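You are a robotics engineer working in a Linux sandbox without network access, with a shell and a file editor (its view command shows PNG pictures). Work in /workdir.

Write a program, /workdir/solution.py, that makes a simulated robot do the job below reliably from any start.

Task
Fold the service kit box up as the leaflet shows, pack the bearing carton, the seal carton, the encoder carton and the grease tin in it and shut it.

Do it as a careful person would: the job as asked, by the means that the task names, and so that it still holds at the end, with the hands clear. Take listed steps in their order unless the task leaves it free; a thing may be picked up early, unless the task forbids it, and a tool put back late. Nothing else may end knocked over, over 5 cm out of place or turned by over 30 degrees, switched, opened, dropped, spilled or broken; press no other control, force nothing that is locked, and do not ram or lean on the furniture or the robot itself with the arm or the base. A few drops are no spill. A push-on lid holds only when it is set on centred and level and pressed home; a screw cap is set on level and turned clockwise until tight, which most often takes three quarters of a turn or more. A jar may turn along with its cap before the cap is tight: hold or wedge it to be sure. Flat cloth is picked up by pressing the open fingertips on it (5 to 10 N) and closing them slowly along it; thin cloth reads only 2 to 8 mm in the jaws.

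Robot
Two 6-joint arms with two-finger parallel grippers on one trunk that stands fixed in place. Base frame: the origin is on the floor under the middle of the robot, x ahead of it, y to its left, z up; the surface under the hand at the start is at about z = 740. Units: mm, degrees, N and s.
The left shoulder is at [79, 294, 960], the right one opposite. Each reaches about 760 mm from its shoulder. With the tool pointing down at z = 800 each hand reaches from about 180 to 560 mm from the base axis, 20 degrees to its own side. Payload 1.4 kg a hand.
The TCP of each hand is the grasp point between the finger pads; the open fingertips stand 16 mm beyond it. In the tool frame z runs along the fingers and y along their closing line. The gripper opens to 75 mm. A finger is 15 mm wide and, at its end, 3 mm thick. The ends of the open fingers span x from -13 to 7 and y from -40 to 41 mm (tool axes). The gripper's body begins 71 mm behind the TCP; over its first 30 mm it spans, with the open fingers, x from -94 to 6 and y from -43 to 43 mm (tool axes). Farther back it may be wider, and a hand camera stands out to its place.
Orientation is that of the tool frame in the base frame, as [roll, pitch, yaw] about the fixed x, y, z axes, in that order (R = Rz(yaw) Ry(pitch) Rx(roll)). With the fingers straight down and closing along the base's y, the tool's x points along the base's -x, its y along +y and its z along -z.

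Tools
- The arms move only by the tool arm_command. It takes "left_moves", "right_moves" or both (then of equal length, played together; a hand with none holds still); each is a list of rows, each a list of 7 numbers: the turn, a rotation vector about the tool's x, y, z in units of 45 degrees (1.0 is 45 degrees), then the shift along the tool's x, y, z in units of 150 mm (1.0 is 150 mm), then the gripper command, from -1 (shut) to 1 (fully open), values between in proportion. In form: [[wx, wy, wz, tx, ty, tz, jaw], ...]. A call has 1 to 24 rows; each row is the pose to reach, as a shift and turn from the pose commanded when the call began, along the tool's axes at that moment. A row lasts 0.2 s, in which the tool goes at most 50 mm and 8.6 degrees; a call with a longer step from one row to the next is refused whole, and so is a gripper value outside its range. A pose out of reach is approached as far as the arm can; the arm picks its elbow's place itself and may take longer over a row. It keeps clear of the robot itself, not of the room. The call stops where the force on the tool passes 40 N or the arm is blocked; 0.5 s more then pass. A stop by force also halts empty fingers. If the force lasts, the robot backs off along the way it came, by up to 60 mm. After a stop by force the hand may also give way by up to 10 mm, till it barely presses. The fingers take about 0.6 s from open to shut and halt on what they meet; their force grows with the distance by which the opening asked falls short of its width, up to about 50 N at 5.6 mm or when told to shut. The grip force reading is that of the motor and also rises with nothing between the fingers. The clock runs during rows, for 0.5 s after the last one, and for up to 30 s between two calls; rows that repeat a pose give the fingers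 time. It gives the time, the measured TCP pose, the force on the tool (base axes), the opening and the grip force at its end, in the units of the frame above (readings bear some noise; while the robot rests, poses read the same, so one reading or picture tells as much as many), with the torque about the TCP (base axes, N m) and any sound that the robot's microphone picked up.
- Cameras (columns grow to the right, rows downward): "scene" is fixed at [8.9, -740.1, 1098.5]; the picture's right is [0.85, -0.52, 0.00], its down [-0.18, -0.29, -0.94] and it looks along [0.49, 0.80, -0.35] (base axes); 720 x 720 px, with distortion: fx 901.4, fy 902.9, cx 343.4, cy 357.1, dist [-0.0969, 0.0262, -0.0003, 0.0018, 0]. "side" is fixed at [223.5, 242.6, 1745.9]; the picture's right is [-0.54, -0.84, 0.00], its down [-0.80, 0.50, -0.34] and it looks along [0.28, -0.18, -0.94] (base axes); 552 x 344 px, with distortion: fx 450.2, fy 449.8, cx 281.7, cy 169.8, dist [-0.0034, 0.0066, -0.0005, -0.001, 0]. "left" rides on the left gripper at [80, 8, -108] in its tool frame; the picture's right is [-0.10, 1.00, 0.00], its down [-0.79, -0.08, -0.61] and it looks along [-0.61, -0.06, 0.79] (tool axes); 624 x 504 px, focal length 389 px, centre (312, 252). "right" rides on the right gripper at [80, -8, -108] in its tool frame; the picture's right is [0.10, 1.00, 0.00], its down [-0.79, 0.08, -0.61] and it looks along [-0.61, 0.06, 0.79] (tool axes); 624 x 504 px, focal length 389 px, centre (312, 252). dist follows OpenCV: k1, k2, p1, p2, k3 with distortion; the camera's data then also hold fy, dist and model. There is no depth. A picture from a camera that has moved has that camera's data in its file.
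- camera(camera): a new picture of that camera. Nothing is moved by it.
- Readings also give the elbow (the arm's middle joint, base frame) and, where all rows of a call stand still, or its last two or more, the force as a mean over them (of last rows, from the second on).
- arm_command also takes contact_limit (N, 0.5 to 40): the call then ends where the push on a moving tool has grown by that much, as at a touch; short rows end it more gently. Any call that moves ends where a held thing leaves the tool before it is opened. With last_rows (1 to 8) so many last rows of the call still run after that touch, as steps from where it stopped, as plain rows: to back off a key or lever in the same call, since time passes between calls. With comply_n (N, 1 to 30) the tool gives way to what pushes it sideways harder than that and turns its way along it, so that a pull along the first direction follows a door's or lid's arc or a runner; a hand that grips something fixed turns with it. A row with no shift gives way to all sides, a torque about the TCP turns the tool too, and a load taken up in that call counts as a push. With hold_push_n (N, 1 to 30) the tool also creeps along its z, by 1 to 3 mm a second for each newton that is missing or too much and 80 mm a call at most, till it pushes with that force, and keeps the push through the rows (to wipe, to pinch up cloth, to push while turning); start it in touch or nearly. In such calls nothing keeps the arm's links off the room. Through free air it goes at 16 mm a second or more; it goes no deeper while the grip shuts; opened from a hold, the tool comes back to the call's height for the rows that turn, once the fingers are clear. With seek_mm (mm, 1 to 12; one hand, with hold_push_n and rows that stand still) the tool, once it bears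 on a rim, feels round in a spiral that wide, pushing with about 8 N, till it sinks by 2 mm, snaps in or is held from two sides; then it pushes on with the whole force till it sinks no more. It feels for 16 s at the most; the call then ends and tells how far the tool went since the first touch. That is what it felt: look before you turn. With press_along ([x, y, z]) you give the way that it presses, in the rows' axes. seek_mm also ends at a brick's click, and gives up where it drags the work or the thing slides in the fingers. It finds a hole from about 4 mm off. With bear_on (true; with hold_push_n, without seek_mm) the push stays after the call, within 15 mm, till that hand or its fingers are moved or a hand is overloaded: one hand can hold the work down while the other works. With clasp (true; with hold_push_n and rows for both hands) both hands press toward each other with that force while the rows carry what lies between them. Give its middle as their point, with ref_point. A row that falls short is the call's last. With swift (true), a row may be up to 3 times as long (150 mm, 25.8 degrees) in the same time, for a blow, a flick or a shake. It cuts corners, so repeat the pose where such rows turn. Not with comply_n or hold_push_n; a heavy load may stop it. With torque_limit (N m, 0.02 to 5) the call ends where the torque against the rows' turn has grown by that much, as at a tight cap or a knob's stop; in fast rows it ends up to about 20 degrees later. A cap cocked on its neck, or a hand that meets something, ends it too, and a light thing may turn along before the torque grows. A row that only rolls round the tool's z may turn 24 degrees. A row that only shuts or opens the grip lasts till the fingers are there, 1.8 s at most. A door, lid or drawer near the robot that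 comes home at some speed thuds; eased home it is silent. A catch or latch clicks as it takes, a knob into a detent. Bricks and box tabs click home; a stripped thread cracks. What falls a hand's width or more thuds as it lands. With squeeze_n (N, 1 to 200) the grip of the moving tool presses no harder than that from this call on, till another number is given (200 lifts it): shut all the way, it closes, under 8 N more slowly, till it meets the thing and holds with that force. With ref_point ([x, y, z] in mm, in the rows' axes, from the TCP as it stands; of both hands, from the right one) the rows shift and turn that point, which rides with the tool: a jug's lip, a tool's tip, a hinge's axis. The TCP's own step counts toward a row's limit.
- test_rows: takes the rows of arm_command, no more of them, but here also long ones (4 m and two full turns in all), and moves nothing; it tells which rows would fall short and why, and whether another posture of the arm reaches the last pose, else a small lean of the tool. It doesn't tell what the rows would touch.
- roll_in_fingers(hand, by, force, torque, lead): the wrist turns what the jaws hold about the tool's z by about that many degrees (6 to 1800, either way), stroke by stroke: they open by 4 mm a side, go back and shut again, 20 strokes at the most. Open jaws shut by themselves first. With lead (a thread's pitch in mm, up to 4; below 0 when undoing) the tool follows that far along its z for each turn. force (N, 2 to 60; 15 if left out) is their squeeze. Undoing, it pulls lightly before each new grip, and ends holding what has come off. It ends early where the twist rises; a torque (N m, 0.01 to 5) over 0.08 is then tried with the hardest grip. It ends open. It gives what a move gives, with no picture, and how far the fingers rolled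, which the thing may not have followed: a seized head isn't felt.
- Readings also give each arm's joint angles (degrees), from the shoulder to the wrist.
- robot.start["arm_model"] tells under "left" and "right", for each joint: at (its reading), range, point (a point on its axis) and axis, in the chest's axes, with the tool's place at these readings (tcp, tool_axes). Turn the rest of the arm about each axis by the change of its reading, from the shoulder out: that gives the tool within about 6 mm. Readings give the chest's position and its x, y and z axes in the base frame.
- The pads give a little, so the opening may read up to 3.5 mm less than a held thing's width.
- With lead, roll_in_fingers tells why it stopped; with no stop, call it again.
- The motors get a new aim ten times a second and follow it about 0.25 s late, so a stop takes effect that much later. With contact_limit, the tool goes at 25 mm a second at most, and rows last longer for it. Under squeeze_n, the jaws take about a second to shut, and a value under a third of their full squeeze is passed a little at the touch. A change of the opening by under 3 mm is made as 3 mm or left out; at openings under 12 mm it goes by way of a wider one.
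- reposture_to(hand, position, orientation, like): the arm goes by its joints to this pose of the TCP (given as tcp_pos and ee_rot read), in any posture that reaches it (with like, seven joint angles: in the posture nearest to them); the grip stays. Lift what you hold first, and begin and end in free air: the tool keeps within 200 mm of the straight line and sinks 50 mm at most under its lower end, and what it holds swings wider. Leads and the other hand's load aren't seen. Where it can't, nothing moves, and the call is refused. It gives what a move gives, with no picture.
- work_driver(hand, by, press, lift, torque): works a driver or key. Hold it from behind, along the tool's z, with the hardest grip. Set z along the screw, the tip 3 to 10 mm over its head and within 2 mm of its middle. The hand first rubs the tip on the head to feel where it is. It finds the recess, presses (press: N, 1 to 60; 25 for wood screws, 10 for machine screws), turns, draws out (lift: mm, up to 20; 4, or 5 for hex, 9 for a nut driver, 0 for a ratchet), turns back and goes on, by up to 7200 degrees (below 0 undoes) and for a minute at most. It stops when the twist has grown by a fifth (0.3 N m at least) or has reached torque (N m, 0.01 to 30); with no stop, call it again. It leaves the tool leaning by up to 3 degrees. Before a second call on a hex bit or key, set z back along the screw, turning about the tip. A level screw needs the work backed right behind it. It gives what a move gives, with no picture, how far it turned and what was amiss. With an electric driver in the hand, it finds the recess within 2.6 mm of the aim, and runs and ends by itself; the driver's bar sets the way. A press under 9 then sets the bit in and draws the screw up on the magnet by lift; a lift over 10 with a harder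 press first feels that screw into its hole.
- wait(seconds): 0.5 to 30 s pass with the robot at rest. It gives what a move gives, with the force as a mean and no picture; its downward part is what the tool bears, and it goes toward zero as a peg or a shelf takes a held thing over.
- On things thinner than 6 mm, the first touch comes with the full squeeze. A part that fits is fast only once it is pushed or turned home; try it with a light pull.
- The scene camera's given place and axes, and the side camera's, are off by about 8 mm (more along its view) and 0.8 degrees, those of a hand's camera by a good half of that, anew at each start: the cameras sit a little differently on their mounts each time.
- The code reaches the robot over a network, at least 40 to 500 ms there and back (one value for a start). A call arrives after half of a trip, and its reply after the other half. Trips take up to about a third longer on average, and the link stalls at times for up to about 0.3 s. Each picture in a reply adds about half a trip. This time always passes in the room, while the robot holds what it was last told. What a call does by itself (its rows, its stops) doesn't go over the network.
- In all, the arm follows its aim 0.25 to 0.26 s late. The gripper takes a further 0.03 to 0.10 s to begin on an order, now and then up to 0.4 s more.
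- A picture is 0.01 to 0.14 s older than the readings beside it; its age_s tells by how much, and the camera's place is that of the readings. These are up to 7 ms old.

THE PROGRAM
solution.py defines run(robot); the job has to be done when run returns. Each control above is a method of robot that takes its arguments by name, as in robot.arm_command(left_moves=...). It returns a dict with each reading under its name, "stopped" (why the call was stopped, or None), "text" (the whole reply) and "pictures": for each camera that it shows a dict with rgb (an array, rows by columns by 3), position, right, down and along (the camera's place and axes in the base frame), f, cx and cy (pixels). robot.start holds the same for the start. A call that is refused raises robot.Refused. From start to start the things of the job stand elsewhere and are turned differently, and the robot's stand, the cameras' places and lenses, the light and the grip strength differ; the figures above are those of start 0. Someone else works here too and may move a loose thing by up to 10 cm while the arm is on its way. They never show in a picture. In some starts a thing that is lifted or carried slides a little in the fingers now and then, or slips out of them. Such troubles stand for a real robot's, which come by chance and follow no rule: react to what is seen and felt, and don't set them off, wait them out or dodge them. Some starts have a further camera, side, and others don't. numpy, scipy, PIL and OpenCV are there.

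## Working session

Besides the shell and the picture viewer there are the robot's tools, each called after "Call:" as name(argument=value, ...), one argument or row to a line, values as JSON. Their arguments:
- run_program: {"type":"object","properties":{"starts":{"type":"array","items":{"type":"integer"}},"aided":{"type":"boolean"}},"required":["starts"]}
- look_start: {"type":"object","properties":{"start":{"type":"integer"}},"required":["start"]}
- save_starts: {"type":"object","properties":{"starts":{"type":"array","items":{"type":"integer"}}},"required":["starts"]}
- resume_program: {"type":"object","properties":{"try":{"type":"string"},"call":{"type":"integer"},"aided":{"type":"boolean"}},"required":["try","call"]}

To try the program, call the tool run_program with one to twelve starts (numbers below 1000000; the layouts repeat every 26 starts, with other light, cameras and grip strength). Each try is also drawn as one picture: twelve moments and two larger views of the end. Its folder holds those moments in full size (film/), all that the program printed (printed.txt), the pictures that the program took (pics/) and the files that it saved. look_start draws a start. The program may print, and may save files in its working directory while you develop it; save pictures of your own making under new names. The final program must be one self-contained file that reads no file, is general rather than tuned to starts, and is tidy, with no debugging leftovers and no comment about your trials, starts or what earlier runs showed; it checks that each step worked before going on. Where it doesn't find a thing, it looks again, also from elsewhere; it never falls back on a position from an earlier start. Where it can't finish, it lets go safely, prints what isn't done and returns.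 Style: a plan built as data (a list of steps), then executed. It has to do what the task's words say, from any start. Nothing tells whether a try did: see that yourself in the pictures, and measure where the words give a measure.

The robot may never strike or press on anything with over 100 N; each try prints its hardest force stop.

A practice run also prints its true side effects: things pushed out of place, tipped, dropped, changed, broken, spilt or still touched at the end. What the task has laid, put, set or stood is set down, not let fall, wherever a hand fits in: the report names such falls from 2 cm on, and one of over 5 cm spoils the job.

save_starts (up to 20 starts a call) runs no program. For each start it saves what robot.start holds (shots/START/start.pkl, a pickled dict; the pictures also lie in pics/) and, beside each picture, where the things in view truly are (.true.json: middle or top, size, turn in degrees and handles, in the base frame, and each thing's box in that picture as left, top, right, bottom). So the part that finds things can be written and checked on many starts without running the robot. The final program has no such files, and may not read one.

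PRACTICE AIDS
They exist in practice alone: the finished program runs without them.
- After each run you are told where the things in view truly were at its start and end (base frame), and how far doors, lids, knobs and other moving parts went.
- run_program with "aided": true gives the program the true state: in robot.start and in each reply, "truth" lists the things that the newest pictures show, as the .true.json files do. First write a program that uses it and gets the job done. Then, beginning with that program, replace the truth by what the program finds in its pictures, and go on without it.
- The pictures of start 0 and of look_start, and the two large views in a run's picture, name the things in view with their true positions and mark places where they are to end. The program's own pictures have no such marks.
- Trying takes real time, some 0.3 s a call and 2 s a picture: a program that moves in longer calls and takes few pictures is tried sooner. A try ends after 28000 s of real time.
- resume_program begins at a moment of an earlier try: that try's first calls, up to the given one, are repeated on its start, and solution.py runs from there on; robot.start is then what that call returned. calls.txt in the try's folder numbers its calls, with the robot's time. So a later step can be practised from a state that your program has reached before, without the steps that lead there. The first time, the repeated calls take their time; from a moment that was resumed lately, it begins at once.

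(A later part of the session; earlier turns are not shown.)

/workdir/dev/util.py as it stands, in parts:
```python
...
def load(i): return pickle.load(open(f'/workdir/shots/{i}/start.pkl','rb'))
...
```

```bash
cd /workdir/dev; cat p1_math.py p1b_shape.py p2_robot.py
```

```text
import math
import re
from dataclasses import dataclass, field, fields, replace
from itertools import product

import cv2
import numpy as np
from scipy.spatial.transform import Rotation

EX, EY, EZ = np.eye(3)
HANDS = ("left", "right")


# ---------------------------------------------------------------- geometry

def vec(*values):
    return np.array(values, float)


def unit(v):
    return np.asarray(v, float) / np.linalg.norm(v)


def sind(a):
    return np.sin(np.radians(a))


def cosd(a):
    return np.cos(np.radians(a))


def rot(axis, degrees):
    """Rotation matrix about a unit axis; an array of angles gives a stack."""
    x, y, z = axis
    k = np.array([[0, -z, y], [z, 0, -x], [-y, x, 0.0]])
    a = np.radians(degrees)[..., None, None]
    return np.eye(3) + np.sin(a) * k + (1 - np.cos(a)) * (k @ k)


def turn_of(matrix):
    return np.degrees(Rotation.from_matrix(matrix).as_rotvec())


def turned_by(turn):
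    return Rotation.from_rotvec(np.radians(turn)).as_matrix()


def wrap(degrees):
    return (degrees + 180.0) % 360.0 - 180.0


def heading(v):
    return math.degrees(math.atan2(v[1], v[0]))


def apply(matrices, vectors):
    return np.einsum("...ij,...j->...i", matrices, vectors)


def tool_axes(facing, lean=0.0, roll=0.0):
    """Fingers down with the camera side toward the heading `facing`. The hand's body
    then leans toward the camera side by `lean`, and to the left of it by `roll`."""
    return rot(EZ, facing) @ rot(EX, -roll) @ rot(EY, lean) @ np.diag([1.0, -1.0, -1.0])


# -------------------------------------------------------------- kinematics

ARM_BASE = {"left": vec(60, 300, 960), "right": vec(60, -300, 960)}
SHOULDER_OFFSET, UPPER_ARM, WRIST_LINK = 20.0, 264.0, 74.0
FOREARM = vec(245, 0, 60)
WRIST_IN_TOOL = vec(-44, 0, -166.3)
TOOL_AT_REST = np.diag([-1.0, 1.0, -1.0])
JOINT_LOW = vec(-145, -88, 24, -88, -88, -118)
JOINT_HIGH = vec(145, 118, 175, 88, 88, 118)
JOINT_STIFFNESS = vec(80, 80, 80, 20, 10, 10)  # N m / rad


def chain(hand, q):
    """Places and axes of the six joints, and the pose of the TCP."""
    q = np.asarray(q, float)
    r1 = rot(EZ, q[..., 0])
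    r2 = r1 @ rot(EY, q[..., 1])
    r3 = r2 @ rot(EY, q[..., 2] - 90)
    r4 = r3 @ rot(EY, q[..., 3] - 90)
    r5 = r4 @ rot(EX, -q[..., 4])
    axes = r5 @ rot(EZ, -q[..., 5]) @ TOOL_AT_REST
    shoulder = ARM_BASE[hand] + SHOULDER_OFFSET * r1[..., 0]
    elbow = shoulder + UPPER_ARM * r2[..., 2]
    knuckle = elbow + r3 @ FOREARM
    wrist = knuckle - WRIST_LINK * r4[..., 2]
    places = np.stack([ARM_BASE[hand] + 0 * wrist, shoulder, elbow, knuckle, wrist, wrist], -2)
    pitch = r1[..., 1]
    spins = np.stack([r1[..., 2], pitch, pitch, pitch, -r4[..., 0], -r5[..., 2]], -2)
    return places, spins, wrist - axes @ WRIST_IN_TOOL, axes


def forward(hand, q):
    return chain(hand, q)[2:]


def inverse(hand, tcp, axes):
    """Joint angles for a pose. Beyond reach the elbow angle runs on below its range."""
    w = tcp + axes @ WRIST_IN_TOOL - ARM_BASE[hand]
    q1 = np.degrees(np.arctan2(w[..., 1], w[..., 0]))
    m = rot(EZ, -q1) @ axes @ TOOL_AT_REST
    q5 = np.degrees(np.arcsin(np.clip(m[..., 1, 2], -1, 1)))
    pitch = np.degrees(np.arctan2(m[..., 0, 2], m[..., 2, 2]))
    q6 = np.degrees(np.arctan2(-m[..., 1, 0], m[..., 1, 1]))
    out = np.hypot(w[..., 0], w[..., 1]) - SHOULDER_OFFSET + WRIST_LINK * sind(pitch)
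    up = w[..., 2] + WRIST_LINK * cosd(pitch)
    fore, span = np.linalg.norm(FOREARM), np.hypot(out, up)
    cos_bend = (span ** 2 - UPPER_ARM ** 2 - fore ** 2) / (2 * UPPER_ARM * fore)
    bend = np.degrees(np.arccos(np.clip(cos_bend, -1, 1)))
    q2 = np.degrees(np.arctan2(out, up) - np.arctan2(fore * sind(bend), UPPER_ARM + fore * cosd(bend)))
    q3 = bend + heading(FOREARM[::2])
    q4 = wrap(pitch + 180 - q2 - q3)
    return np.stack([q1, q2, q3 - np.maximum(span - UPPER_ARM - fore, 0) / 3, q4, q5, q6], -1)


def joint_room(q):
    """Degrees left to the nearest end of a joint's range."""
    return np.minimum(q - JOINT_LOW, JOINT_HIGH - q).min(-1)


def joint_torques(hand, q, point, force, moment):
    places, spins = chain(hand, q)[:2]
    return apply(np.cross(spins, point[..., None, :] - places), force) / 1000 + apply(spins, moment)


# ------------------------------------------------------ the robot's shape
# The arm is a string of balls. Finger and hand balls are given as x, (y,) z, radius in the tool frame.

TIP_BALLS = np.array([(1, 13, 2), (3, 3, 3), (-12, 4, 3), (2, -8, 4), (-22, -6, 4)], float)
FINGER_BALLS = np.array([(1, -19, 5), (-1, -31, 7), (-4, -46, 10), (-36, -18, 5), (-52, -30, 6),
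                         (-70, -42, 7), (-87, -48, 8), (-22, -30, 7), (-30, -46, 10), (-55, -48, 9)], float)
HAND_BALLS = np.array([(x, y, -78, 14) for x in (-80, -56, -32, -8) for y in (-30, 0, 30)]
                      + [(-44, 0, z, 32) for z in (-112, -140, -168)]
                      + [(15, 0, -128, 10), (48, 0, -128, 10), (84, 0, -124, 22)], float)
JAW_BALLS = np.array([(x, s, z, r) for group in (TIP_BALLS, FINGER_BALLS) for x, z, r in group for s in (-1, 1)])
RADII = np.r_[JAW_BALLS[:, 3], HAND_BALLS[:, 3], [36] * 3, [30] * 2, [38], [31] * 6, [40] * 2, [35] * 6]
TIPS, FINGERS, HAND, UPPER = np.s_[:10], np.s_[10:30], np.s_[:51], np.s_[-8:]
BEYOND_TIPS, BEYOND_FINGERS, BELOW_ELBOW = np.s_[10:], np.s_[30:], np.s_[:54]
OUTERMOST = np.r_[2, 3, 14, 15, 22, 23, 30, 32, 33, 35, 36, 38, 39, 41:59]


def balls(hand, q, jaw):
    places, spins, tcp, axes = chain(hand, q)
    shoulder, elbow, knuckle, wrist = (places[..., k, :] for k in (1, 2, 3, 4))
    out = -spins[..., 4, :]
    crank = elbow + rot(EZ, q[..., 0]) @ rot(EY, q[..., 1] + q[..., 2] - 90) @ vec(60, 0, 60)
    tool = np.broadcast_to(np.vstack([JAW_BALLS, HAND_BALLS])[:, :3], q.shape[:-1] + (48, 3)).copy()
    tool[..., :30, 1] *= np.asarray(jaw)[..., None] / 2 + JAW_BALLS[:, 3]
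    arm = [wrist + d * out for d in (10, 42, 72)] + [wrist + 60 * out + s * (knuckle - wrist - 60 * out) for s in (0.35, 0.7)]
    arm += [knuckle + s * (crank - knuckle) for s in np.arange(7) / 7] + [crank]
    arm += [elbow + s * (shoulder - elbow) for s in np.arange(7) / 6]
    return np.concatenate([tool @ np.swapaxes(axes, -1, -2) + tcp[..., None, :], np.stack(arm, -2)], -2)


def ball_gaps(a, b, part_a=np.s_[:], part_b=np.s_[:]):
    """The narrowest gap between two strings of balls."""
    a, b = a[..., part_a, :].astype(np.float32), b[..., part_b, :].astype(np.float32)
    squares = (a * a).sum(-1)[..., None] + (b * b).sum(-1)[..., None, :] - 2 * a @ np.swapaxes(b, -1, -2)
    return (np.sqrt(np.maximum(squares, 0)) - (RADII[part_a, None] + RADII[part_b]).astype(np.float32)).min((-1, -2))


def trunk_gap(points):
    """The gap to the space that the robot keeps free round its stand."""
    front = np.where(np.arange(len(RADII)) < len(JAW_BALLS), 176, 160)[BELOW_ELBOW]
    ahead, above = points[..., BELOW_ELBOW, 0] - front, points[..., BELOW_ELBOW, 2] - 920
    return (np.hypot(np.maximum(ahead, 0), np.maximum(above, 0)) - RADII[BELOW_ELBOW]).min(-1)


# ------------------------------------------------------------------ motion

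OPEN, TIP = 75.0, 16.0
WORK_MIDDLE = vec(400, 0, 750)


def true_pose(hand, q, error):
    """The TCP's pose, given the errors of the six readings and of the arm's mount."""
    tcp, axes = forward(hand, q + error[:6])
    tilt = turned_by(error[9:12])
    return (tcp - WORK_MIDDLE) @ tilt.T + WORK_MIDDLE + error[6:9], tilt @ axes


class Trouble(Exception):
    """A step did not go as planned."""


@dataclass
class Goal:
    """A point of the tool, where it is to be, and the force it is to exert there."""
    point: np.ndarray
    axes: np.ndarray
    jaw: float
    offset: np.ndarray = field(default_factory=lambda: vec(0, 0, TIP))
    force: np.ndarray = field(default_factory=lambda: np.zeros(3))
    moment: np.ndarray = field(default_factory=lambda: np.zeros(3))

    @property
    def tcp(self):
        return self.point - apply(self.axes, self.offset)

    @classmethod
    def stack(cls, goals):
        return cls(*(np.array([getattr(g, f.name) for g in goals], float) for f in fields(cls)))

    def slack(self, **changes):
        return replace(self, force=0 * self.force, moment=0 * self.moment, **changes)

    def shifted(self, by, **changes):
        return replace(self, point=self.point + by, **changes)

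    def toward(self, other, share):
        mix = lambda a, b: a + (b - a) * share
        offset = mix(self.offset, other.offset)
        axes = self.axes @ turned_by(turn_of(self.axes.T @ other.axes) * share)
        return Goal(mix(self.point, other.point), axes, mix(self.jaw, other.jaw), offset,
                    mix(self.force, other.force), mix(self.moment, other.moment))


class Arm:
    """One arm: what it was last told, what it reads, and how far the readings are off."""

    def __init__(self, name, reply):
        self.name = name
        self.error = np.zeros(12)
        self.read(reply)
        self.commanded = (self.read_tcp, self.read_axes)
        self.jaw = min(self.width, OPEN)
        self.settle()

    def read(self, reply):
        get = lambda key: np.array(reply[f"{self.name}_{key}"], float)
        self.read_tcp = get("tcp_pos")
        self.read_axes = Rotation.from_euler("xyz", get("ee_rot"), degrees=True).as_matrix()
        self.q = inverse(self.name, self.read_tcp, self.read_axes)
        self.width, self.grip = float(get("grip_width")), float(get("finger_force"))
        self.load = get("ft_force")

    def pose(self):
        return true_pose(self.name, self.q, self.error)

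    def at(self, offset=(0, 0, TIP)):
        tcp, axes = self.pose()
        return tcp + axes @ np.asarray(offset, float)

    def settle(self):
        """Take the commanded pose as the start of the next path."""
        tcp, axes = true_pose(self.name, inverse(self.name, *self.commanded), self.error)
        self.goal = Goal(tcp + TIP * axes[:, 2], axes, self.jaw)

    def joints_for(self, goal):
        back = turned_by(-self.error[9:])
        tcp, point = ((p - WORK_MIDDLE - self.error[6:9]) @ back.T + WORK_MIDDLE for p in (goal.tcp, goal.point))
        q = inverse(self.name, tcp, back @ goal.axes)
        torques = joint_torques(self.name, q, point, goal.force, goal.moment)
        return q - self.error[:6] + np.degrees(torques / JOINT_STIFFNESS)

    def exerted(self, offset=(0, 0, TIP)):
        """Force at a point of the tool that best explains how the arm trails its command."""
        torques = np.radians(inverse(self.name, *self.commanded) - self.q) * JOINT_STIFFNESS
        places, spins, tcp, axes = chain(self.name, self.q)
        levers = np.cross(spins, tcp + axes @ np.asarray(offset, float) - places) / 1000
        trust = vec(1, 1, 1, 4, 4, 4)
        return np.linalg.lstsq(levers * trust[:, None], torques * trust, rcond=None)[0]


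class Body:
    """Both arms and the cameras."""

    def __init__(self, robot):
        self.robot = robot
        self.reply = robot.start
        self.arms = {h: Arm(h, robot.start) for h in HANDS}
        self.sounds = []

    def picture(self, camera):
        return self.robot.camera(camera=camera)["pictures"][camera]

    def paced(self, stops, step, turn):
        """Rows through the stops, given as (joint angles, jaw) per hand, none of them too long."""
        rows = {h: [(inverse(h, *self.arms[h].commanded), self.arms[h].jaw)] for h in stops}
        for k in range(max(map(len, stops.values()))):
            legs = {h: (rows[h][-1], s[min(k, len(s) - 1)]) for h, s in stops.items()}
            count = 1
            for h, ((a, _), (b, _)) in legs.items():
                tcp, axes = forward(h, np.clip(np.linspace(a, b, 21), JOINT_LOW, JOINT_HIGH))
                turns = turn_of(axes[:-1].transpose(0, 2, 1) @ axes[1:])
                count = max(count, math.ceil(20 * np.linalg.norm(np.diff(tcp, axis=0), axis=1).max() / step),
                            math.ceil(20 * np.linalg.norm(turns, axis=1).max() / turn))
            for h, ((a, jaw_a), (b, jaw_b)) in legs.items():
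                rows[h] += zip(np.linspace(a, b, count + 1)[1:], np.linspace(jaw_a, jaw_b, count + 1)[1:])
        return {h: r[1:] for h, r in rows.items()}

    def play(self, stops, step=45.0, turn=8.0, carrying=False, **options):
        """Run the hands through their stops together. True if they got to the end."""
        while all(stops.values()):
            rows, moves, last = self.paced(stops, step, turn), {}, {}
            for h, r in rows.items():
                tcp0, axes0 = self.arms[h].commanded
                moves[f"{h}_moves"] = []
                for q, jaw in r[:24]:
                    tcp, axes = forward(h, np.clip(q, JOINT_LOW, JOINT_HIGH))
                    row = [*turn_of(axes0.T @ axes) / 45, *axes0.T @ (tcp - tcp0) / 150,
                           np.clip(2 * jaw / OPEN - 1, -1, 1)]
                    moves[f"{h}_moves"].append([float(x) for x in row])
                    last[h] = (tcp, axes), jaw
            self.reply = reply = self.robot.arm_command(**moves, **options)
            self.sounds += re.findall(r"click|thud|crack", "".join(re.findall(r"heard:.*", reply["text"])))
            short = [h for h in rows if f"{h} hand out of reach" in reply["text"]]
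            for h, arm in self.arms.items():
                arm.read(reply)
                if h in rows:
                    arm.commanded, arm.jaw = last[h]
                    if reply["stopped"] or h in short:
                        arm.commanded = (arm.read_tcp, arm.read_axes)
            slipped = re.search(r"row (\d+).*held thing left", reply["stopped"] or "")
            if short or reply["stopped"] and (carrying or not slipped):
                for h in rows:
                    self.arms[h].settle()
                return False
            done = min(int(slipped[1]), len(r) - 1) if slipped else 24
            stops = {h: r[done:] for h, r in rows.items()}
        return True

    def follow(self, paths, step=30.0, turn=6.0, hold=0, **options):
        """Move the hands through their goals together, on straight lines."""
        stops = {h: [] for h in paths}
        for k in range(max(map(len, paths.values()))):
            legs = {h: (self.arms[h].goal, p[min(k, len(p) - 1)]) for h, p in paths.items()}
            count = 1
            for h, (a, b) in legs.items():
                (p0, r0), (p1, r1) = (forward(h, self.arms[h].joints_for(g)) for g in (a, b))
                count = max(count, math.ceil(np.linalg.norm(p1 - p0) / step),
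                            math.ceil(np.linalg.norm(turn_of(r0.T @ r1)) / turn))
            for h, (a, b) in legs.items():
                goals = [a.toward(b, (i + 1) / count) for i in range(count)]
                stops[h] += [(self.arms[h].joints_for(g), g.jaw) for g in goals]
                self.arms[h].goal = b
        return self.play({h: s + s[-1:] * hold for h, s in stops.items()}, 48.0, 8.4, **options)

    def move(self, hand, *goals, **options):
        return self.follow({hand: goals}, **options)

    def swing(self, targets):
        """Move the hands to goals through free air, joint by joint."""
        for h, goal in targets.items():
            self.arms[h].goal = goal
        return self.play({h: [(self.arms[h].joints_for(g), g.jaw)] for h, g in targets.items()})
```

```bash
cd /workdir/dev; cat p4_see.py p5_belief.py p6_plan.py
```

```text
# ------------------------------------------------------------------ vision

@dataclass
class Camera:
    position: np.ndarray
    axes: np.ndarray  # columns: right, down, along
    focal: np.ndarray
    centre: np.ndarray
    distortion: np.ndarray

    @classmethod
    def of(cls, picture):
        u, _, v = np.linalg.svd(np.column_stack([picture[k] for k in ("right", "down", "along")]))
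        return cls(np.array(picture["position"], float), u @ v, vec(picture["f"], picture.get("fy", picture["f"])),
                   vec(picture["cx"], picture["cy"]), np.array(picture.get("dist", np.zeros(5)), float))

    def moved(self, change):
        """Shifted and turned along its own axes."""
        return replace(self, position=self.position + self.axes @ change[:3], axes=self.axes @ turned_by(change[3:]))

    def depth(self, points):
        return (points - self.position) @ self.axes[:, 2]

    def project(self, points):
        p = (points - self.position) @ self.axes
        return p[..., :2] / np.maximum(p[..., 2:], 10.0) * self.focal + self.centre

    def on_level(self, pixels, z):
        rays = np.concatenate([(pixels - self.centre) / self.focal, np.ones_like(pixels[..., :1])], -1) @ self.axes.T
        return self.position + rays * ((z - self.position[2]) / np.minimum(rays[..., 2:], -1e-3))


CARD_TINT, TABLE_TINT, GREY_TINT = vec(0.43, 0.12), vec(-0.35, 0.04), vec(0.04, 0.02)


def tints(rgb):
    """Red against blue, and green against both: neither depends on the brightness."""
    r, g, b = np.log(rgb + 8).transpose(2, 0, 1)
    return np.dstack([r - b, 2 * g - r - b])


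def colour_cast(tint):
    """The camera's cast, and the share of the picture that bears it out."""
    tint = tint[::3, ::3].reshape(-1, 2)
    casts = np.arange(-0.33, 0.33, 0.01)[:, None]
    card, table, grey = (np.abs(tint[:, 0] - t[0] - casts) < 0.04 for t in (CARD_TINT, TABLE_TINT, GREY_TINT))
    k = (card.mean(1) ** 0.25 + table.mean(1) ** 0.25 + 0.5 * grey.mean(1) ** 0.25).argmax()
    offsets = np.vstack([tint[card[k]] - CARD_TINT, tint[table[k]] - TABLE_TINT, np.zeros(2)])
    return np.median(offsets, 0), min(card[k].mean(), table[k].mean())


class View:
    """A picture freed of distortion. Its warmth is 1 on card, -1 on the table and 0 on grey."""

    def __init__(self, name, picture, casts):
        self.name, self.camera = name, Camera.of(picture)
        rgb, c = np.ascontiguousarray(picture["rgb"]), self.camera
        if c.distortion.any():
            rgb = cv2.undistort(rgb, np.array([[c.focal[0], 0, c.centre[0]], [0, c.focal[1], c.centre[1]], [0, 0, 1]]), c.distortion)
        self.rgb = cv2.GaussianBlur(rgb.astype(np.float32), (0, 0), 0.7)
        tint = tints(self.rgb)
        casts[name] = max(casts.get(name, (0, -1)), colour_cast(tint), key=lambda cast: cast[1])
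        self.tint = (tint - casts[name][0]).astype(np.float32)
        self.light = np.log(self.rgb.mean(2) + 8)
        self.warmth = (self.tint[..., 0] - GREY_TINT[0]) / (CARD_TINT[0] - GREY_TINT[0])
        self.warmth = self.warmth.astype(np.float32)
        self.size = vec(rgb.shape[1], rgb.shape[0])

    def sample(self, image, pixels):
        flat = pixels.reshape(1, -1, 2).astype(np.float32)
        out = np.concatenate([cv2.remap(image, flat[:, k:k + 30000], None, cv2.INTER_LINEAR)[0]
                              for k in range(0, flat.shape[1], 30000)])
        return out.reshape(pixels.shape[:-1] + image.shape[2:])

    def shows(self, pixels, margin=3):
        return ((pixels > margin) & (pixels < self.size - 1 - margin)).all(-1)


def placed(box, panels, places):
    frames = box.frames()
    r, t = (np.array([frames[n][k] for n in PANELS]) for k in (0, 1))
    return apply(r[panels], places) + t[panels]


def silhouette(box, camera, size, scale=1.0):
    mask = np.zeros((int(size[1] * scale), int(size[0] * scale)), np.uint8)
    for slab in box.slabs().values():
        if camera.depth(slab).max() > 20:
            for face in camera.project(slab):
                corners = np.clip(((face + 0.5) * scale - 0.5) * 8, -1e5, 1e5)
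                cv2.fillPoly(mask, [corners.round().astype(np.int32)], 1, shift=3)
    return mask


def match_outline(view, camera, box, reach):
    """Pair points of the model's outline with the nearest step from card to table colour."""
    out = np.cross(EDGE_ALONG, EZ)
    faces = [EDGE_PLACE + k * CARD / 2 * EZ for k in (1, -1)]
    upper, lower, ahead, beyond = (placed(box, EDGE_PANEL, p) for p in (*faces, faces[0] + EDGE_ALONG, faces[0] + out))
    pixel = camera.project(upper)
    along = camera.project(ahead) - pixel
    normal = along[:, ::-1] * (1, -1) / np.maximum(np.linalg.norm(along, axis=1, keepdims=True), 1e-6)
    normal *= np.sign(((camera.project(beyond) - pixel) * normal).sum(1))[:, None]
    low = ((camera.project(lower) - pixel) * normal).sum(1) > 0
    places = np.where(low[:, None], faces[1], faces[0])
    pixel = np.where(low[:, None], camera.project(lower), pixel)
    mask = silhouette(box, camera, view.size).astype(np.float32)
    keep = view.shows(pixel) & (camera.depth(upper) > 40)
    for distance in (2.5, 5):
        keep &= view.sample(mask, pixel + distance * normal) < 0.3
    steps = np.arange(-reach - 3, reach + 3.1, 0.5)
    lines = pixel[:, None] + steps[:, None] * normal[:, None]
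    warmth = view.sample(view.warmth, lines)
    inside, outside = warmth[:, :-12], warmth[:, 12:]
    drop = (warmth[:, 4:-8] - warmth[:, 8:-4]) * (inside > 0.4) * (outside < -0.5) * view.shows(lines[:, 6:-6])
    best = (drop * (1 - 0.5 * np.abs(steps[6:-6]) / reach)).argmax(1)
    rows = np.arange(len(best))
    keep &= drop[rows, best] > 0.45
    near = np.clip(best[:, None] + np.arange(-3, 4), 0, drop.shape[1] - 1)
    weight = np.maximum(drop[rows[:, None], near], 1e-6) ** 2
    found = pixel + normal * ((steps[6:-6][near] * weight).sum(1) / weight.sum(1))[:, None]
    return EDGE_PANEL[keep], places[keep], found[keep], normal[keep]


def fingertips(view, expected):
    """The tips of the open fingers, where they stand out against card or table."""
    found = []
    for x, y in expected.astype(int):
        window = np.s_[y - 36:y + 70, x - 40:x + 40]
        finger = (np.abs(view.warmth[window]) < 0.55).astype(np.uint8)
        finger = cv2.morphologyEx(finger, cv2.MORPH_OPEN, np.ones((5, 5)))
        labels = cv2.connectedComponents(finger)[1]
        finger = labels == np.bincount(labels[-1], weights=finger[-1]).argmax()
        widths = finger.sum(1)
        top = (widths > 0).argmax()
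        if 3 < top < 68 and 10 <= widths[top + 8] <= 21 and 22 <= widths[top + 24] <= 38:
            found.append(vec(x - 40 + np.nonzero(finger[top:top + 4])[1].mean(), y - 36 + top))
    return np.array(found) if len(found) == 2 else None


# ------------------------------------------------------------------ belief
# One Kalman filter holds the errors of the arms and cameras, the box's place and its folds.

BLOCK = {"left": np.s_[0:18], "right": np.s_[18:36], "scene": np.s_[36:42], "side": np.s_[42:48],
         "blur": np.s_[48:54], "place": np.s_[54:57], "folds": np.s_[57:57 + len(PANELS)]}
FOLD = {name: 57 + k for k, name in enumerate(PANELS)}
ARM_DOUBT = vec(1, 1.5, 1.5, 2.5, 2.5, 2, 6, 6, 5, 0.7, 0.9, 0.4, 3.5, 3.5, 4.5, 0.4, 0.4, 0.4)
CAMERA_DOUBT = vec(6, 6, 9, 0.6, 0.6, 0.6)
PICTURE_DOUBT = vec(0.3, 0.3, 0.3, 0.1, 0.1, 0.1)
FINGER_APEX = np.array([[4.1, -39.5, TIP], [4.1, 39.5, TIP]])


def carried_by():
    """For each pair of panels, whether the first turns with the second's crease."""
    names = list(PANELS)
    table = np.zeros((len(names), len(names)))
    for k, name in enumerate(names):
        while name != "floor":
            table[k, names.index(name)] = 1
            name = PANELS[name].parent
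    return table


CARRIED_BY = carried_by()


class Belief:
    def __init__(self, body):
        self.body, self.casts, self.mounts, self.seen_at = body, {}, {}, {}
        self.x = np.zeros(BLOCK["folds"].stop)
        self.cov = np.diag(np.r_[ARM_DOUBT, ARM_DOUBT, CAMERA_DOUBT, CAMERA_DOUBT, PICTURE_DOUBT,
                                 30, 30, 10, np.full(len(PANELS), 0.2)] ** 2)
        for h, arm in body.arms.items():
            c = Camera.of(body.robot.start["pictures"][h])
            self.mounts[h] = arm.read_axes.T @ (c.position - arm.read_tcp), arm.read_axes.T @ c.axes
            self.seen_at[h] = arm.q

    @property
    def box(self):
        return self.box_of(self.x)

    @staticmethod
    def box_of(x):
        return Box(x[54:56].copy(), x[56], dict(zip(PANELS, x[BLOCK["folds"]])))

    def assume(self, index, value, doubt):
        self.x[index] = value
        self.cov[index, :] = self.cov[:, index] = 0
        index = np.arange(len(self.x))[index]
        self.cov[index, index] = np.square(doubt)

    def expect_place(self, box, doubt):
        self.assume(BLOCK["place"], (*box.centre, box.yaw), (doubt, doubt, doubt / 3))

    def loosen(self, index, doubt):
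        index = np.arange(len(self.x))[index]
        self.cov[index, index] += np.square(doubt)

    def view(self, name, picture=None):
        view = View(name, picture or self.body.picture(name), self.casts)
        if name in HANDS:
            place, axes = self.mounts[name]
            tool = view.camera.axes @ axes.T
            view.q = inverse(name, view.camera.position - tool @ place, tool)
            view.width = self.body.arms[name].width
        return view

    def camera(self, view, x=None):
        x = self.x if x is None else x
        error, camera = x[BLOCK[view.name]], view.camera
        if view.name in HANDS:
            (tcp, tool), (place, axes) = true_pose(view.name, view.q, error), self.mounts[view.name]
            camera = replace(camera, position=tcp + tool @ place, axes=tool @ axes)
        return camera.moved(error[-6:])

    def drift(self, view):
        """What the error model leaves out grows with the way that the joints have gone."""
        if view.name in HANDS:
            way = np.sqrt(np.abs(view.q - self.seen_at[view.name]) / 30)
            self.loosen(BLOCK[view.name], np.r_[way * (0.05, 0.08, 0.08, 0.15, 0.15, 0.1), np.zeros(12)])
            self.seen_at[view.name] = view.q

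    def learn_mount(self, view):
        """Place a hand's camera by where it sees the open fingertips."""
        place, axes = self.mounts[view.name]
        camera = replace(view.camera, position=place, axes=axes)
        found = fingertips(view, camera.project(FINGER_APEX)) if view.width > OPEN - 1 else None
        if found is None:
            return False
        mount = np.arange(len(self.x))[BLOCK[view.name]][-6:]
        tips = lambda change: camera.moved(change).project(FINGER_APEX).ravel()
        slope = np.zeros((4, len(self.x)))
        slope[:, mount] = np.transpose([tips(self.x[mount] + e) - tips(self.x[mount]) for e in np.eye(6)])
        gain = self.cov @ slope.T @ np.linalg.inv(slope @ self.cov @ slope.T + 1.5 ** 2 * np.eye(4))
        self.x = self.x + gain @ (found.ravel() - tips(self.x[mount]))
        self.cov = self.cov - gain @ slope @ self.cov
        return True

    def slopes(self, view, x, panels, places, normals):
        """Pixels of points on the box, and how they move along their normals with the state."""
        box, steady = self.box_of(x), self.camera(view, x)
        camera, points = steady.moved(x[BLOCK["blur"]]), placed(box, panels, places)
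        pixels = camera.project(points)
        local = np.column_stack([normals * camera.focal, -(normals * (pixels - camera.centre)).sum(1)])
        pull = local @ camera.axes.T / np.maximum(camera.depth(points), 10)[:, None]
        about = lambda centre: np.radians(np.cross(points - centre, pull))
        by_camera = -np.hstack([pull, about(camera.position)])
        slope = np.zeros((len(points), len(x)))
        for k in range(len(x))[BLOCK[view.name]]:
            other = self.camera(view, x + 0.01 * (np.arange(len(x)) == k))
            slope[:, k] = by_camera @ np.r_[other.position - steady.position, turn_of(other.axes @ steady.axes.T)] / 0.01
        slope[:, BLOCK["blur"]] = np.hstack([by_camera[:, :3] @ camera.axes, by_camera[:, 3:] @ camera.axes])
        slope[:, BLOCK["place"]] = np.column_stack([pull[:, :2], about(box.at(0, 0))[:, 2]])
        for k, (name, (r, t)) in enumerate(list(box.frames().items())[1:]):
            slope[:, FOLD[name]] = about(r @ PANELS[name].pivot + t) @ r @ PANELS[name].axis * CARRIED_BY[panels, k]
        return pixels, slope

    def fit(self, view, reaches=(24, 16, 10, 6, 4, 3)):
        """Draw the model onto the picture's edges. Returns the share of them that agree."""
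        self.drift(view)
        self.assume(BLOCK["blur"], 0, PICTURE_DOUBT)
        prior, x = np.linalg.inv(self.cov), self.x.copy()
        for reach in reaches:
            camera = self.camera(view, x).moved(x[BLOCK["blur"]])
            panels, places, found, normals = match_outline(view, camera, self.box_of(x), reach)
            if len(found) < 12:
                return 0.0
            for _ in range(2):
                pixels, slope = self.slopes(view, x, panels, places, normals)
                miss, scale = ((pixels - found) * normals).sum(1), max(0.7, reach / 4)
                weight = 1 / (scale ** 2 + miss ** 2) / 4
                information = prior + slope.T @ (slope * weight[:, None])
                x = x - np.linalg.solve(information, slope.T @ (weight * miss) + prior @ (x - self.x))
        self.x, self.cov = x, np.linalg.inv(information)
        for h, arm in self.body.arms.items():
            arm.error = x[BLOCK[h]][:12].copy()
        return float((np.abs(miss) < 1.5).mean())


# ---------------------------------------------------------------- planning

@dataclass
class Block:
    """Something in the room that the arms keep clear of."""
    centre: np.ndarray
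    axes: np.ndarray
    half: np.ndarray

    def gaps(self, points):
        beyond = np.maximum(np.abs((points - self.centre) @ self.axes) - self.half, 0)
        return np.sqrt((beyond * beyond).sum(-1))


def panel_blocks(box, without=()):
    blocks = []
    for name, (r, t) in list(box.frames().items())[1:]:
        low, high = PANELS[name].outline.min(0), PANELS[name].outline.max(0)
        if name not in without:
            blocks.append(Block(r @ (low + high) / 2 + t, r, (high - low + CARD * EZ) / 2))
    return blocks


@dataclass
class Way:
    """One way for a hand to do its part: the poses it passes, and how unwelcome the way is."""
    hand: str
    goals: list
    cost: float = 0.0
    detail: object = None
    balls: np.ndarray = None


def unease(gap, scale=8.0):
    """Small where there is room to spare, and prohibitive where there is none."""
    return np.exp(-np.maximum(gap, 0) / scale) * 3 + (gap < 0) * (10 - gap)


PROHIBITIVE, MOST_GIVE = 10.0, 115.0
REST = {"left": vec(5, 8, 88, 80, 0, 0), "right": vec(-5, 8, 88, 80, 0, 0)}


def other(hand):
    return HANDS[1 - HANDS.index(hand)]


def self_unease(told):
    return unease(trunk_gap(told) - 6) + unease(ball_gaps(told, told, HAND, UPPER) - 10)


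def room_unease(points, blocks, part=BEYOND_TIPS):
    points, radii = points[..., part, :], RADII[part]
    gaps = points[..., 2] - TABLE
    for block in blocks:
        gaps = np.minimum(gaps, block.gaps(points))
    return unease((gaps - radii).min(-1) - 2, 5.0)


def off_table(points, edge):
    """Whether a fingertip that is to bear on the table is beyond its edge."""
    return ((points[..., TIPS, 2] < TABLE + 8) & (points[..., TIPS, 0] < edge + 4)).any((-1, -2))


def strain(arm, goals):
    """How near the joints come to their ends, and the arm to being blocked, over a row of goals."""
    told, slack = arm.joints_for(goals), arm.joints_for(goals.slack())
    room = np.minimum(joint_room(told), joint_room(slack)).min(-1)
    give = np.linalg.norm(forward(arm.name, told)[0] - forward(arm.name, slack)[0], axis=-1).max(-1)
    return unease(room - 3, 6.0) + unease(MOST_GIVE - give, 10.0), told


def stacked(ways):
    return Goal.stack([Goal.stack(w.goals) for w in ways])


def rank(body, ways, blocks, edge, most=300):
    """The ways that are in reach and clear of everything, the best first."""
    ranked = []
    for hand in HANDS:
        own = [w for w in ways if w.hand == hand]
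        if not own:
            continue
        goals = stacked(own)
        cost, told = strain(body.arms[hand], goals)
        cost += [w.cost for w in own]
        keep = np.array([k for k in np.argsort(cost)[:2 * most] if cost[k] < PROHIBITIVE], int)
        if len(keep):
            points = [balls(hand, q[keep], goals.jaw[keep]) for q in (told, inverse(hand, goals.tcp, goals.axes))]
            cost = cost[keep] + self_unease(points[0]).max(1) + room_unease(points[1], blocks).max(1)
            cost += PROHIBITIVE * off_table(points[1], edge)
            ranked += [replace(own[k], cost=c, balls=np.concatenate([p, q]))
                       for k, c, p, q in zip(keep, cost, *points) if c < PROHIBITIVE]
    return sorted(ranked, key=lambda w: w.cost)[:most]


def strain_elsewhere(arm, ways, box, places):
    """The least strain on an arm if the box, and its ways with it, lay at each of the places (x, y, yaw)."""
    own = [w for w in ways if w.hand == arm.name]
    own = own[::len(own) // 60 | 1]
    goals, costs = stacked(own), []
    for part in np.array_split(places, len(places) // 60 + 1):
        turn = rot(EZ, part[:, 2] - box.yaw)[:, None, None]
        point = apply(turn, goals.point - vec(*box.centre, 0)) + (part * (1, 1, 0))[:, None, None]
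        moved = Goal(point, turn @ goals.axes, goals.jaw, goals.offset, apply(turn, goals.force), apply(turn, goals.moment))
        costs.append((strain(arm, moved)[0] + [w.cost for w in own]).min(1))
    return np.concatenate(costs)


def best_pair(workers, helpers, extra):
    """The two ways, one for each hand, that go together best."""
    best, lowest = None, np.inf
    for worker in workers:
        costs = np.array([worker.cost + w.cost + extra(worker, w) if w.hand != worker.hand else np.inf for w in helpers])
        able = np.nonzero(costs < min(lowest, PROHIBITIVE))[0]
        if len(able):
            theirs = np.array([helpers[k].balls for k in able])
            gaps = np.min([ball_gaps(own, theirs, OUTERMOST, OUTERMOST) for own in worker.balls], (0, 2))
            costs = costs[able] + unease(gaps - 10, 12.0)
            if costs.min() < min(lowest, PROHIBITIVE):
                helper, lowest = helpers[able[costs.argmin()]], costs.min()
                best = replace(worker, cost=lowest - helper.cost), helper
    if best is None:
        raise Trouble("the two hands do not both get there")
    return best


def route(body, hand, end, jaw, blocks):
    """Joint angles to pass on a clear way to `end`, or None."""
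    arm, idle = body.arms[hand], body.arms[other(hand)]
    start, chance = inverse(hand, *arm.commanded), np.random.default_rng(0)
    still = balls(idle.name, np.array([idle.q, inverse(idle.name, *idle.commanded)]), vec(idle.jaw, idle.jaw))

    def trouble(q):
        told, true = balls(hand, q, jaw), balls(hand, q + arm.error[:6], jaw) + arm.error[6:9]
        crowding = unease(ball_gaps(told[..., None, :, :], still, OUTERMOST, OUTERMOST).min(-1) - 12)
        return self_unease(told) + crowding + room_unease(true, blocks, np.s_[:])

    def excess(q):
        """Only near its ends may the way be as tight as they are."""
        allowed = 1.5
        for tight, pose in zip(trouble(np.array([start, end])), (start, end)):
            near = np.linalg.norm(forward(hand, q)[0] - forward(hand, pose)[0], axis=-1) < 25
            allowed = np.maximum(allowed, (tight + 0.5) * near)
        return trouble(q) - allowed

    raised = lambda q, by: q + by * vec(0, -1, 0.1, 0.9, 0, 0)
    tries = [[(start, end)], [(raised(start, a), raised(end, b)) for a, b in product((6, 12, 20, 30), repeat=2)]]
    for spread in (8, 12, 25, 40):
        tries.append([tuple(raised(q, 14) + chance.normal(0, spread, 6) * (0.7, 0.5, 0.6, 0.8, 0.7, 1) for q in (start, end))
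                      for _ in range(30)])
    for vias in tries:
        corners = np.clip([(start, *via, end) for via in vias], JOINT_LOW + 1, JOINT_HIGH - 1)
        worst = excess(np.linspace(corners[:, :-1], corners[:, 1:], 12, axis=2)).max((1, 2))
        length = np.abs(np.diff(corners, axis=1)).max(2).sum(1)
        for k in np.argsort(worst + length / 60):
            if worst[k] <= 0 and excess(np.linspace(corners[k, :-1], corners[k, 1:], 60, axis=1)).max() <= 0.3:
                return [q for q, before in zip(corners[k, 1:], corners[k]) if np.abs(q - before).max() > 0.1] or [end]
    return None
```

```bash
cd /workdir; grep -n " to 1[0-9][0-9] \|CHECK\|==" runs/077_start17/trace.txt | sed -E "s/ (lfe|rfe|lbe|rbe)=[-0-9]+//g; s/\.0//g" | cut -c1-190 | head -24; python3 - <<E
import json,glob
t=json.load(open(glob.glob('shots/17/pics/*scene.true.json')[0]))
t=t if isinstance(t,list) else t.get('things',t)
for x in t:
    if 'side' in x['name'] or 'wing' in x['name']: print(x)
E
grep -h -o "[lr]s=1[3-9][0-9]" runs/*/trace.txt | sort | uniq -c | tail -22 | tr '\n' ' '
```

```text
11:15 == lift side+ [('right', (0, 1, 42), 4.8), ('left', (np.float64(-65), 55), 0.5)]
24:39 CHECKPOINT 39
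25:39 == fold side+ [('right', (-55, 1, 0), 1)]
28:47    to 135 w22.2 out (-15,13) in (-32,-1) ph38 w21 S0 [1, -3, 17] 93mm 17° | [0, 1, -1] rs=129 [393, -78, 741] -7
31:54    to 140 w30.6 out (-24,18) in (-48,-1) ph38 w29 S2 [0, -2, 17] 90mm 17° | [0, 0, 0] rs=136 [393, -77, 741] -7
34:61    to 145 w29.6 out (-26,18) in (-49,-0) ph38 w29 S2 [2, -3, 17] 91mm 17° | [0, 0, -2] rs=138 [393, -77, 741] -7
36:63 CHECKPOINT 63
41:76 == lift side- [('left', (0, 1, 42), 4.8), ('right', (np.float64(15), -55), 1.3)]
54:99 CHECKPOINT 99
55:99 == fold side- [('right', (28, -1, 15), 0.2)]
58:106    to 135 w21.1 out (-14,12) in (-31,0) ph37 w20 S1 [-4, 5, 12] 62mm 11° | [-1, 0, -1] ls=133 rs=75 [375, -82, 741] -29
61:112    to 140 w29.7 out (-22,18) in (-45,0) ph37 w29 S3 [-2, 5, 12] 62mm 11° | [-1, -1, -1] ls=138 rs=75 [374, -82, 741] -29
64:118    to 145 w27.4 out (-25,17) in (-46,1) ph37 w27 S5 [-2, 4, 11] 62mm 11° | [1, 0, -1] ls=140 rs=75 [375, -83, 741] -29
68:125    to 145 w27.2 out (-26,15) in (-47,-1) ph37 w26 S2 [-4, 5, 15] 60mm 10° | [-1, 0, 0] ls=136 rs=75 [380, -84, 741] -28
70:127 CHECKPOINT 127
75:140 == twist front ear- [('right', ((-1, 0), 16, 0), 1.7), ('left', (45, np.float64(160)), 0.1)]
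81:157 CHECKPOINT 157
82:157 == twist front ear+ [('right', ((1, 15), 16, 0), 1.9), ('left', (0, np.float64(160)), 0.4)]
88:173 CHECKPOINT 173
93:187 == twist back ear- [('left', ((-1, 0), 8, 0), 1.5), ('right', (0, np.float64(-160)), 0.2)]
99:203 CHECKPOINT 203
100:203 == twist back ear+ [('left', ((1, 15), 16, 0), 2.2), ('right', (45, np.float64(-160)), 0.4)]
106:219 CHECKPOINT 219
107:219 == curl front [('right', (-15, 1, -8), 2.1), ('left', (-15, 20), 1.6)]
{'name': 'service kit box inside', 'top': [391.0, -75.0, 743.0], 'size': [156.0, 126.0], 'yaw': 0.0}
{'name': 'service kit box left lid wing', 'centre': [284.0, 138.0, 741.0], 'handles': [[267.0, 151.0, 741.0]], 'moves': 'turns', 'axis': [0.0, 1.0, 0.0], 'pivot': [304.0, 135.0, 741.0], 'now': 0.0, 'shut_open': [90.0, 0.0], 'box': [319, 313, 352, 345]}
{'name': 'service kit box left side', 'centre': [272.0, -76.0, 741.0], 'moves': 'turns', 'axis': [0.0, 1.0, 0.0], 'pivot': [299.0, -77.0, 741.0], 'now': 0.0, 'shut_open': [90.0, 0.0], 'box': [269, 356, 328, 408]}
      2 ls=132       1 ls=133       1 ls=136       1 ls=138       1 ls=140       1 rs=133       1 rs=134       1 rs=135       1 rs=136       1 rs=138       2 rs=139       2 rs=141       4 rs=142 
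```

```bash
cd /workdir; grep -H "[lr]s=1\(39\|4[0-9]\)" runs/*/trace.txt | sed -E "s/\.0//g" | cut -c1-200 | head -12; grep -H "rlw=1[5-9][0-9]\|llw=1[5-9][0-9]" runs/06*/trace.txt | sed -E "s/ (lfe|rfe|lbe|rbe|ls|rs|fw|wt|iw)=[-0-9]+//g; s/\.0//g" | cut -c1-200 | tail -4
```

```text
runs/075_start17/trace.txt:48 look rs=139 rbe=-9 rfe=-10 box [388, -78, 741] -2 0 t=84/42
runs/075_start17/trace.txt:48    to 155 w22.6 out (-23,14) in (-41,-0) ph37 w23 S5 [2, -1, 18] 100mm 19° | [1, 0, 0] rs=139 rbe=-9 rfe=-10 [388, -78, 741] -2
runs/075_start17/trace.txt:56 look rs=141 rbe=-9 rfe=-9 box [387, -77, 741] -2 0 t=97/48
runs/075_start17/trace.txt:56    to 159 w19.7 out (-24,13) in (-40,0) ph37 w21 S6 [1, -1, 17] 100mm 20° | [0, 0, -1] rs=141 rbe=-9 rfe=-9 [387, -77, 741] -2
runs/075_start17/trace.txt:64 look rs=142 rbe=-11 rfe=-11 box [387, -76, 741] -2 0 t=109/56
runs/075_start17/trace.txt:64    to 163 w17.9 out (-24,13) in (-39,2) ph36 w19 S6 [2, -2, 16] 102mm 21° | [1, 0, -1] rs=142 rbe=-11 rfe=-11 [387, -76, 741] -2
runs/076_start17/trace.txt:54    to 171 w11.5 out (-32,14) in (-42,8) ph33 w12 S6 [4, -3, 17] 91mm 18° | [0, -1, 0] rbe=-10 rs=142 rfe=-10 [365, -84, 741] -12
runs/076_start17/trace.txt:61    to 172 w10.9 out (-36,12) in (-46,6) ph32 w12 S7 [4, -4, 16] 87mm 18° | [1, -1, 0] rbe=-10 rs=142 rfe=-10 [356, -77, 741] -14
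runs/077_start17/trace.txt:118    to 145 w27.4 out (-25,17) in (-46,1) ph37 w27 S5 [-2, 4, 11] 62mm 11° | [1, 0, -1] lbe=-7 ls=140 lfe=-7 rs=75 [375, -83, 741] -29
runs/065_start17/trace.txt:436 look llw=90 lf=67 rlw=153 box [394, -106, 742] 2 0 t=736/21
runs/065_start17/trace.txt:436    to 155 w21.8 out (-32,8) in (-49,-5) ph36 w21 S0 [1, 3, 18] 86mm 18° | [1, 0, 0] llw=90 lf=67 rlw=153 [394, -106, 742] 2
runs/065_start17/trace.txt:444 look llw=90 lf=67 rlw=156 box [394, -107, 742] 2 0 t=749/27
runs/065_start17/trace.txt:444    to 159 w19.6 out (-32,6) in (-49,-5) ph35 w20 S0 [2, 2, 19] 87mm 18° | [1, 1, 0] llw=90 lf=67 rlw=156 [394, -107, 742] 2
```

```bash
cd /workdir; ls runs/039_start17 | head -20 | tr '\n' ' '; sed -E "s/ (lbe|rbe)=[-0-9]+//g; s/\.0//g" runs/039_start17/trace.txt | grep -v " look " | tail -22 | cut -c1-220; tail -8 runs/080_start17/trace.txt | sed -E "s/ (lbe|rbe)=[-0-9]+//g; s/\.0//g" | cut -c1-200; ls runs/080_start17/ck*; tail -3 runs/080_start17/calls.txt
```

```text
calls.txt ck_166.pkl ck_173.pkl film film.png log.pkl pics printed.txt snap_167.pkl snap_169.pkl snap_173.pkl solution.py trace.txt 156    w72 out (-1,34) in (-34,98) ph-63 w72 S0 [1, -3, -1] 12mm 3° | [-1, 2, 16] ls=73 lfe=98 fw=90 wt=34 iw=2 rs=74 rfe=97 [388, -77, 741] 3
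157    w72 out (-2,31) in (-46,87) ph-51 w72 S0 [0, -1, 0] 8mm 2° | [0, 1, 17] ls=74 lfe=104 fw=92 wt=46 iw=5 rs=76 rfe=104 [388, -77, 741] 3
158    w71 out (-3,27) in (-55,76) ph-43 w72 S0 [0, -2, 1] 13mm 3° | [0, 0, 16] ls=78 lfe=111 fw=94 wt=55 iw=8 rs=78 rfe=110 [388, -77, 741] 3
159    w69 out (-0,26) in (-57,66) ph-35 w69 S0 [-2, -5, 6] 22mm 4° | [1, 1, 16] ls=80 lfe=114 fw=94 wt=58 iw=16 rs=81 rfe=114 [388, -77, 741] 3
160    w65 out (-2,24) in (-59,56) ph-30 w66 S0 [-4, -7, 11] 29mm 5° | [0, 1, 17] ls=82 lfe=114 fw=93 wt=49 iw=38 rs=82 rfe=113 [388, -77, 741] 3
161    w59 out (-2,26) in (-57,52) ph-26 w60 S6 [-8, -13, 21] 33mm 6° | [0, 1, 16] ls=83 lfe=113 fw=93 wt=40 iw=54 rs=83 rfe=112 [388, -77, 741] 3
162    w52 out (-3,29) in (-54,47) ph-20 w55 S18 [-11, -12, 26] 36mm 6° | [0, 1, 17] ls=84 lfe=110 fw=92 wt=29 iw=71 rs=84 rfe=109 [388, -76, 741] 3
163    w42 out (-2,28) in (-50,40) ph-14 w49 S39 [-15, -12, 29] 34mm 5° | [0, 2, 16] ls=85 lfe=105 fw=91 wt=12 iw=95 rs=85 rfe=104 [389, -76, 741] 3
164    w25 out (-1,7) in (-26,9) ph-6 w25 S1 [0, -1, 5] 11mm 1° | [0, 3, 17] ls=87 lfe=90 fw=89 wt=58 iw=103 rs=87 rfe=90 [389, -76, 741] 3
165    w8 out (0,7) in (-10,8) ph-6 w10 S19 [1, 4, -1] 9mm 2° | [-1, 2, 16] ls=88 lfe=90 fw=90 wt=62 iw=117 rs=88 rfe=90 [389, -76, 741] 3
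166    shut out (3,7) in (-6,7) ph-4 w9 S48 [4, 6, -6] 8mm 2° | [-1, 1, 16] ls=88 lfe=90 fw=90 wt=63 iw=116 rs=88 rfe=90 [387, -79, 741] 3
166 CHECKPOINT 166
173 CHECKPOINT 173
313     out (23,49) in (23,49) ph-39 w0 S16 [-4, -4, 6] 15mm 5° | [-1, 2, 12] ls=80 lfe=89 fw=40 wt=92 iw=8 rfe=87 rs=76 [390, -11, 741] -10
314     out (30,34) in (30,34) ph-33 w0 S16 [-2, -5, 5] 17mm 5° | [-3, 3, 12] ls=80 lfe=90 fw=23 wt=116 iw=8 rfe=90 rs=77 [390, -11, 741] -10
315     out (33,12) in (33,12) ph-26 w0 S16 [-5, -4, 4] 19mm 5° | [-3, 2, 13] ls=80 lfe=89 wt=140 iw=8 rfe=88 rs=77 [390, -11, 741] -10
316     out (31,6) in (31,6) ph-21 w0 S16 [-3, -4, 9] 22mm 5° | [-3, 2, 12] ls=80 lfe=99 wt=158 iw=9 rfe=98 rs=77 [390, -11, 741] -10
317     out (32,4) in (32,4) ph-19 w0 S16 [-5, -6, 18] 36mm 7° | [-1, -1, 13] ls=80 lfe=102 wt=158 iw=11 rfe=101 rs=77 [390, -11, 741] -10
318     out (31,4) in (31,4) ph-18 w0 S16 [-3, -6, 18] 35mm 6° | [-1, -1, 12] ls=80 lfe=103 wt=157 iw=12 rfe=103 rs=77 [390, -11, 741] -10
320 look ls=79 lfe=89 fw=16 wt=92 iw=3 rfe=88 rs=76 box [390, -11, 741] -10 0 t=757/25
321 LEFT ['crimp inner', 'roll inner']
runs/080_start17/ck_302.pkl
319 757.2 s arm_command
320 757.4 s camera
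321 758.9 s arm_command
```

```bash
cd /workdir; sed -n '/^def work/,/^def run/p' runs/039_start17/solution.py | head -50; sed -E "s/ (lbe|rbe)=[-0-9]+//g; s/\.0//g" runs/079_start17/trace.txt | grep -v " look " | cut -c1-190 | tail -22 | head -17
```

```text
def work(job):
    job.back('036',155)
    hand='right'; arm=job.arms[hand]; box=job.box; crease=Crease(box,'front',0,1,32)
    down=replace(job.arms['left'].goal,force=-20*EZ)
    shift=np.zeros(3)
    for roll,high,width,push,press in [(-62,34,72,5,1),(-50,31,72,4,2),(-40,27,71,4,4),(-31,22,69,4,6),(-24,19,65,4,7),(-18,18,59,4,7),(-12,18,52,4,6),(-5,18,42,4,4),(0,18,25,4,2),(0,18,8,4,2)]:
        goal=Goal(crease.point+high*EZ+3*crease.out,crease.axes(roll),width,crease.outer_tip(width),-push*crease.out-press*EZ)
        job.follow({hand:[goal.shifted(shift)],'left':[bracing(down,goal.force)]},step=15,hold=2,squeeze_n=200)
        job.note('w%d'%width,hand,crease)
        miss=goal.point-arm.at(crease.outer_tip(arm.width)); shift=shift+0.5*miss
    job.follow({hand:[goal.shifted(shift,jaw=0)]},hold=5); job.note('shut',hand,crease)
    job.ck()
    job.look('scene')
    free = goal.slack(jaw=40, offset=crease.outer_tip(10))
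    job.follow({hand: [replace(goal, jaw=40, offset=free.offset), free, free.shifted(80 * EZ)], 'left': [down]}, step=25)
    job.look(hand)
    unpin(job,'left',down); job.rest('right'); job.rest('left'); job.look('scene'); job.ck()
def run(robot):
389     out (24,41) in (-6,109) ph-65 w75 S0 [-1, 0, -3] 25mm 4° | [2, 2, 14] ls=80 lfe=88 fw=60 wt=46 iw=15 rfe=88 rs=77 [382, 29, 741] -16
390     out (16,46) in (-13,114) ph-66 w75 S0 [-1, -1, -1] 25mm 4° | [3, 1, 14] ls=80 lfe=88 fw=72 wt=46 iw=15 rfe=88 rs=77 [382, 29, 741] -16
391     out (8,49) in (-19,118) ph-67 w75 S0 [0, -2, 0] 22mm 4° | [-1, 3, 15] ls=80 lfe=88 fw=82 wt=46 iw=15 rfe=88 rs=77 [382, 29, 741] -16
392     out (3,46) in (-23,116) ph-68 w75 S0 [1, -2, 2] 21mm 3° | [2, 3, 13] ls=80 lfe=91 fw=87 wt=44 iw=15 rfe=94 rs=77 [382, 29, 741] -16
393     out (2,35) in (-24,105) ph-68 w75 S0 [0, -2, 2] 21mm 3° | [0, 3, 13] ls=80 lfe=92 fw=87 wt=44 iw=15 rfe=95 rs=77 [382, 29, 741] -16
393 CHECKPOINT 393
394    w52 out (3,26) in (-14,75) ph-69 w52 S0 [-2, -2, 2] 22mm 3° | [2, 4, 13] ls=80 lfe=90 fw=86 wt=42 iw=14 rfe=93 rs=77 [382, 29, 741] -16
395    w49 out (5,27) in (-19,69) ph-59 w49 S0 [-3, -2, 0] 15mm 3° | [4, 3, 12] ls=80 lfe=92 fw=86 wt=49 iw=15 rfe=94 rs=77 [382, 29, 741] -16
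396    w45 out (2,29) in (-28,64) ph-49 w46 S0 [2, -1, 0] 9mm 2° | [1, 0, 13] ls=81 lfe=102 fw=92 wt=50 iw=19 rfe=106 rs=79 [382, 29, 741] -16
397    w40 out (2,36) in (-28,61) ph-38 w40 S0 [-1, -7, 6] 6mm 3° | [2, -1, 13] ls=81 lfe=103 fw=92 wt=50 iw=25 rfe=107 rs=80 [382, 29, 741] -16
398    w33 out (1,45) in (-29,60) ph-27 w33 S0 [-3, -7, 10] 14mm 3° | [2, 0, 13] ls=81 lfe=104 fw=92 wt=50 iw=26 rfe=107 rs=80 [382, 29, 741] -16
399    w26 out (-2,51) in (-28,59) ph-17 w27 S3 [-1, -6, 12] 21mm 3° | [3, 0, 13] ls=81 lfe=104 fw=92 wt=49 iw=31 rfe=107 rs=81 [382, 29, 741] -16
400    w19 out (-7,56) in (-25,58) ph-6 w18 S0 [-2, -5, 12] 25mm 2° | [1, 1, 13] ls=82 lfe=105 fw=92 wt=50 iw=33 rfe=107 rs=81 [382, 29, 741] -16
401    w12 out (-12,58) in (-24,59) ph-6 w11 S0 [-2, -3, 9] 19mm 2° | [3, 2, 13] ls=82 lfe=106 fw=92 wt=52 iw=28 rfe=107 rs=81 [382, 29, 741] -16
401 CHECKPOINT 401
402    leant out (0,57) in (-14,59) ph-5 w14 S1 [-4, -2, 13] 34mm 5° | [1, -2, 13] ls=81 lfe=96 fw=85 wt=57 iw=30 rfe=97 rs=81 [382, 29, 741] -16
404    p10 out (-7,57) in (-7,57) ph-7 w0 S19 [3, 0, 25] 68mm 9° | [3, -2, 14] ls=82 lfe=87 fw=78 wt=58 iw=35 rfe=88 rs=82 [382, 29, 741] -16
```

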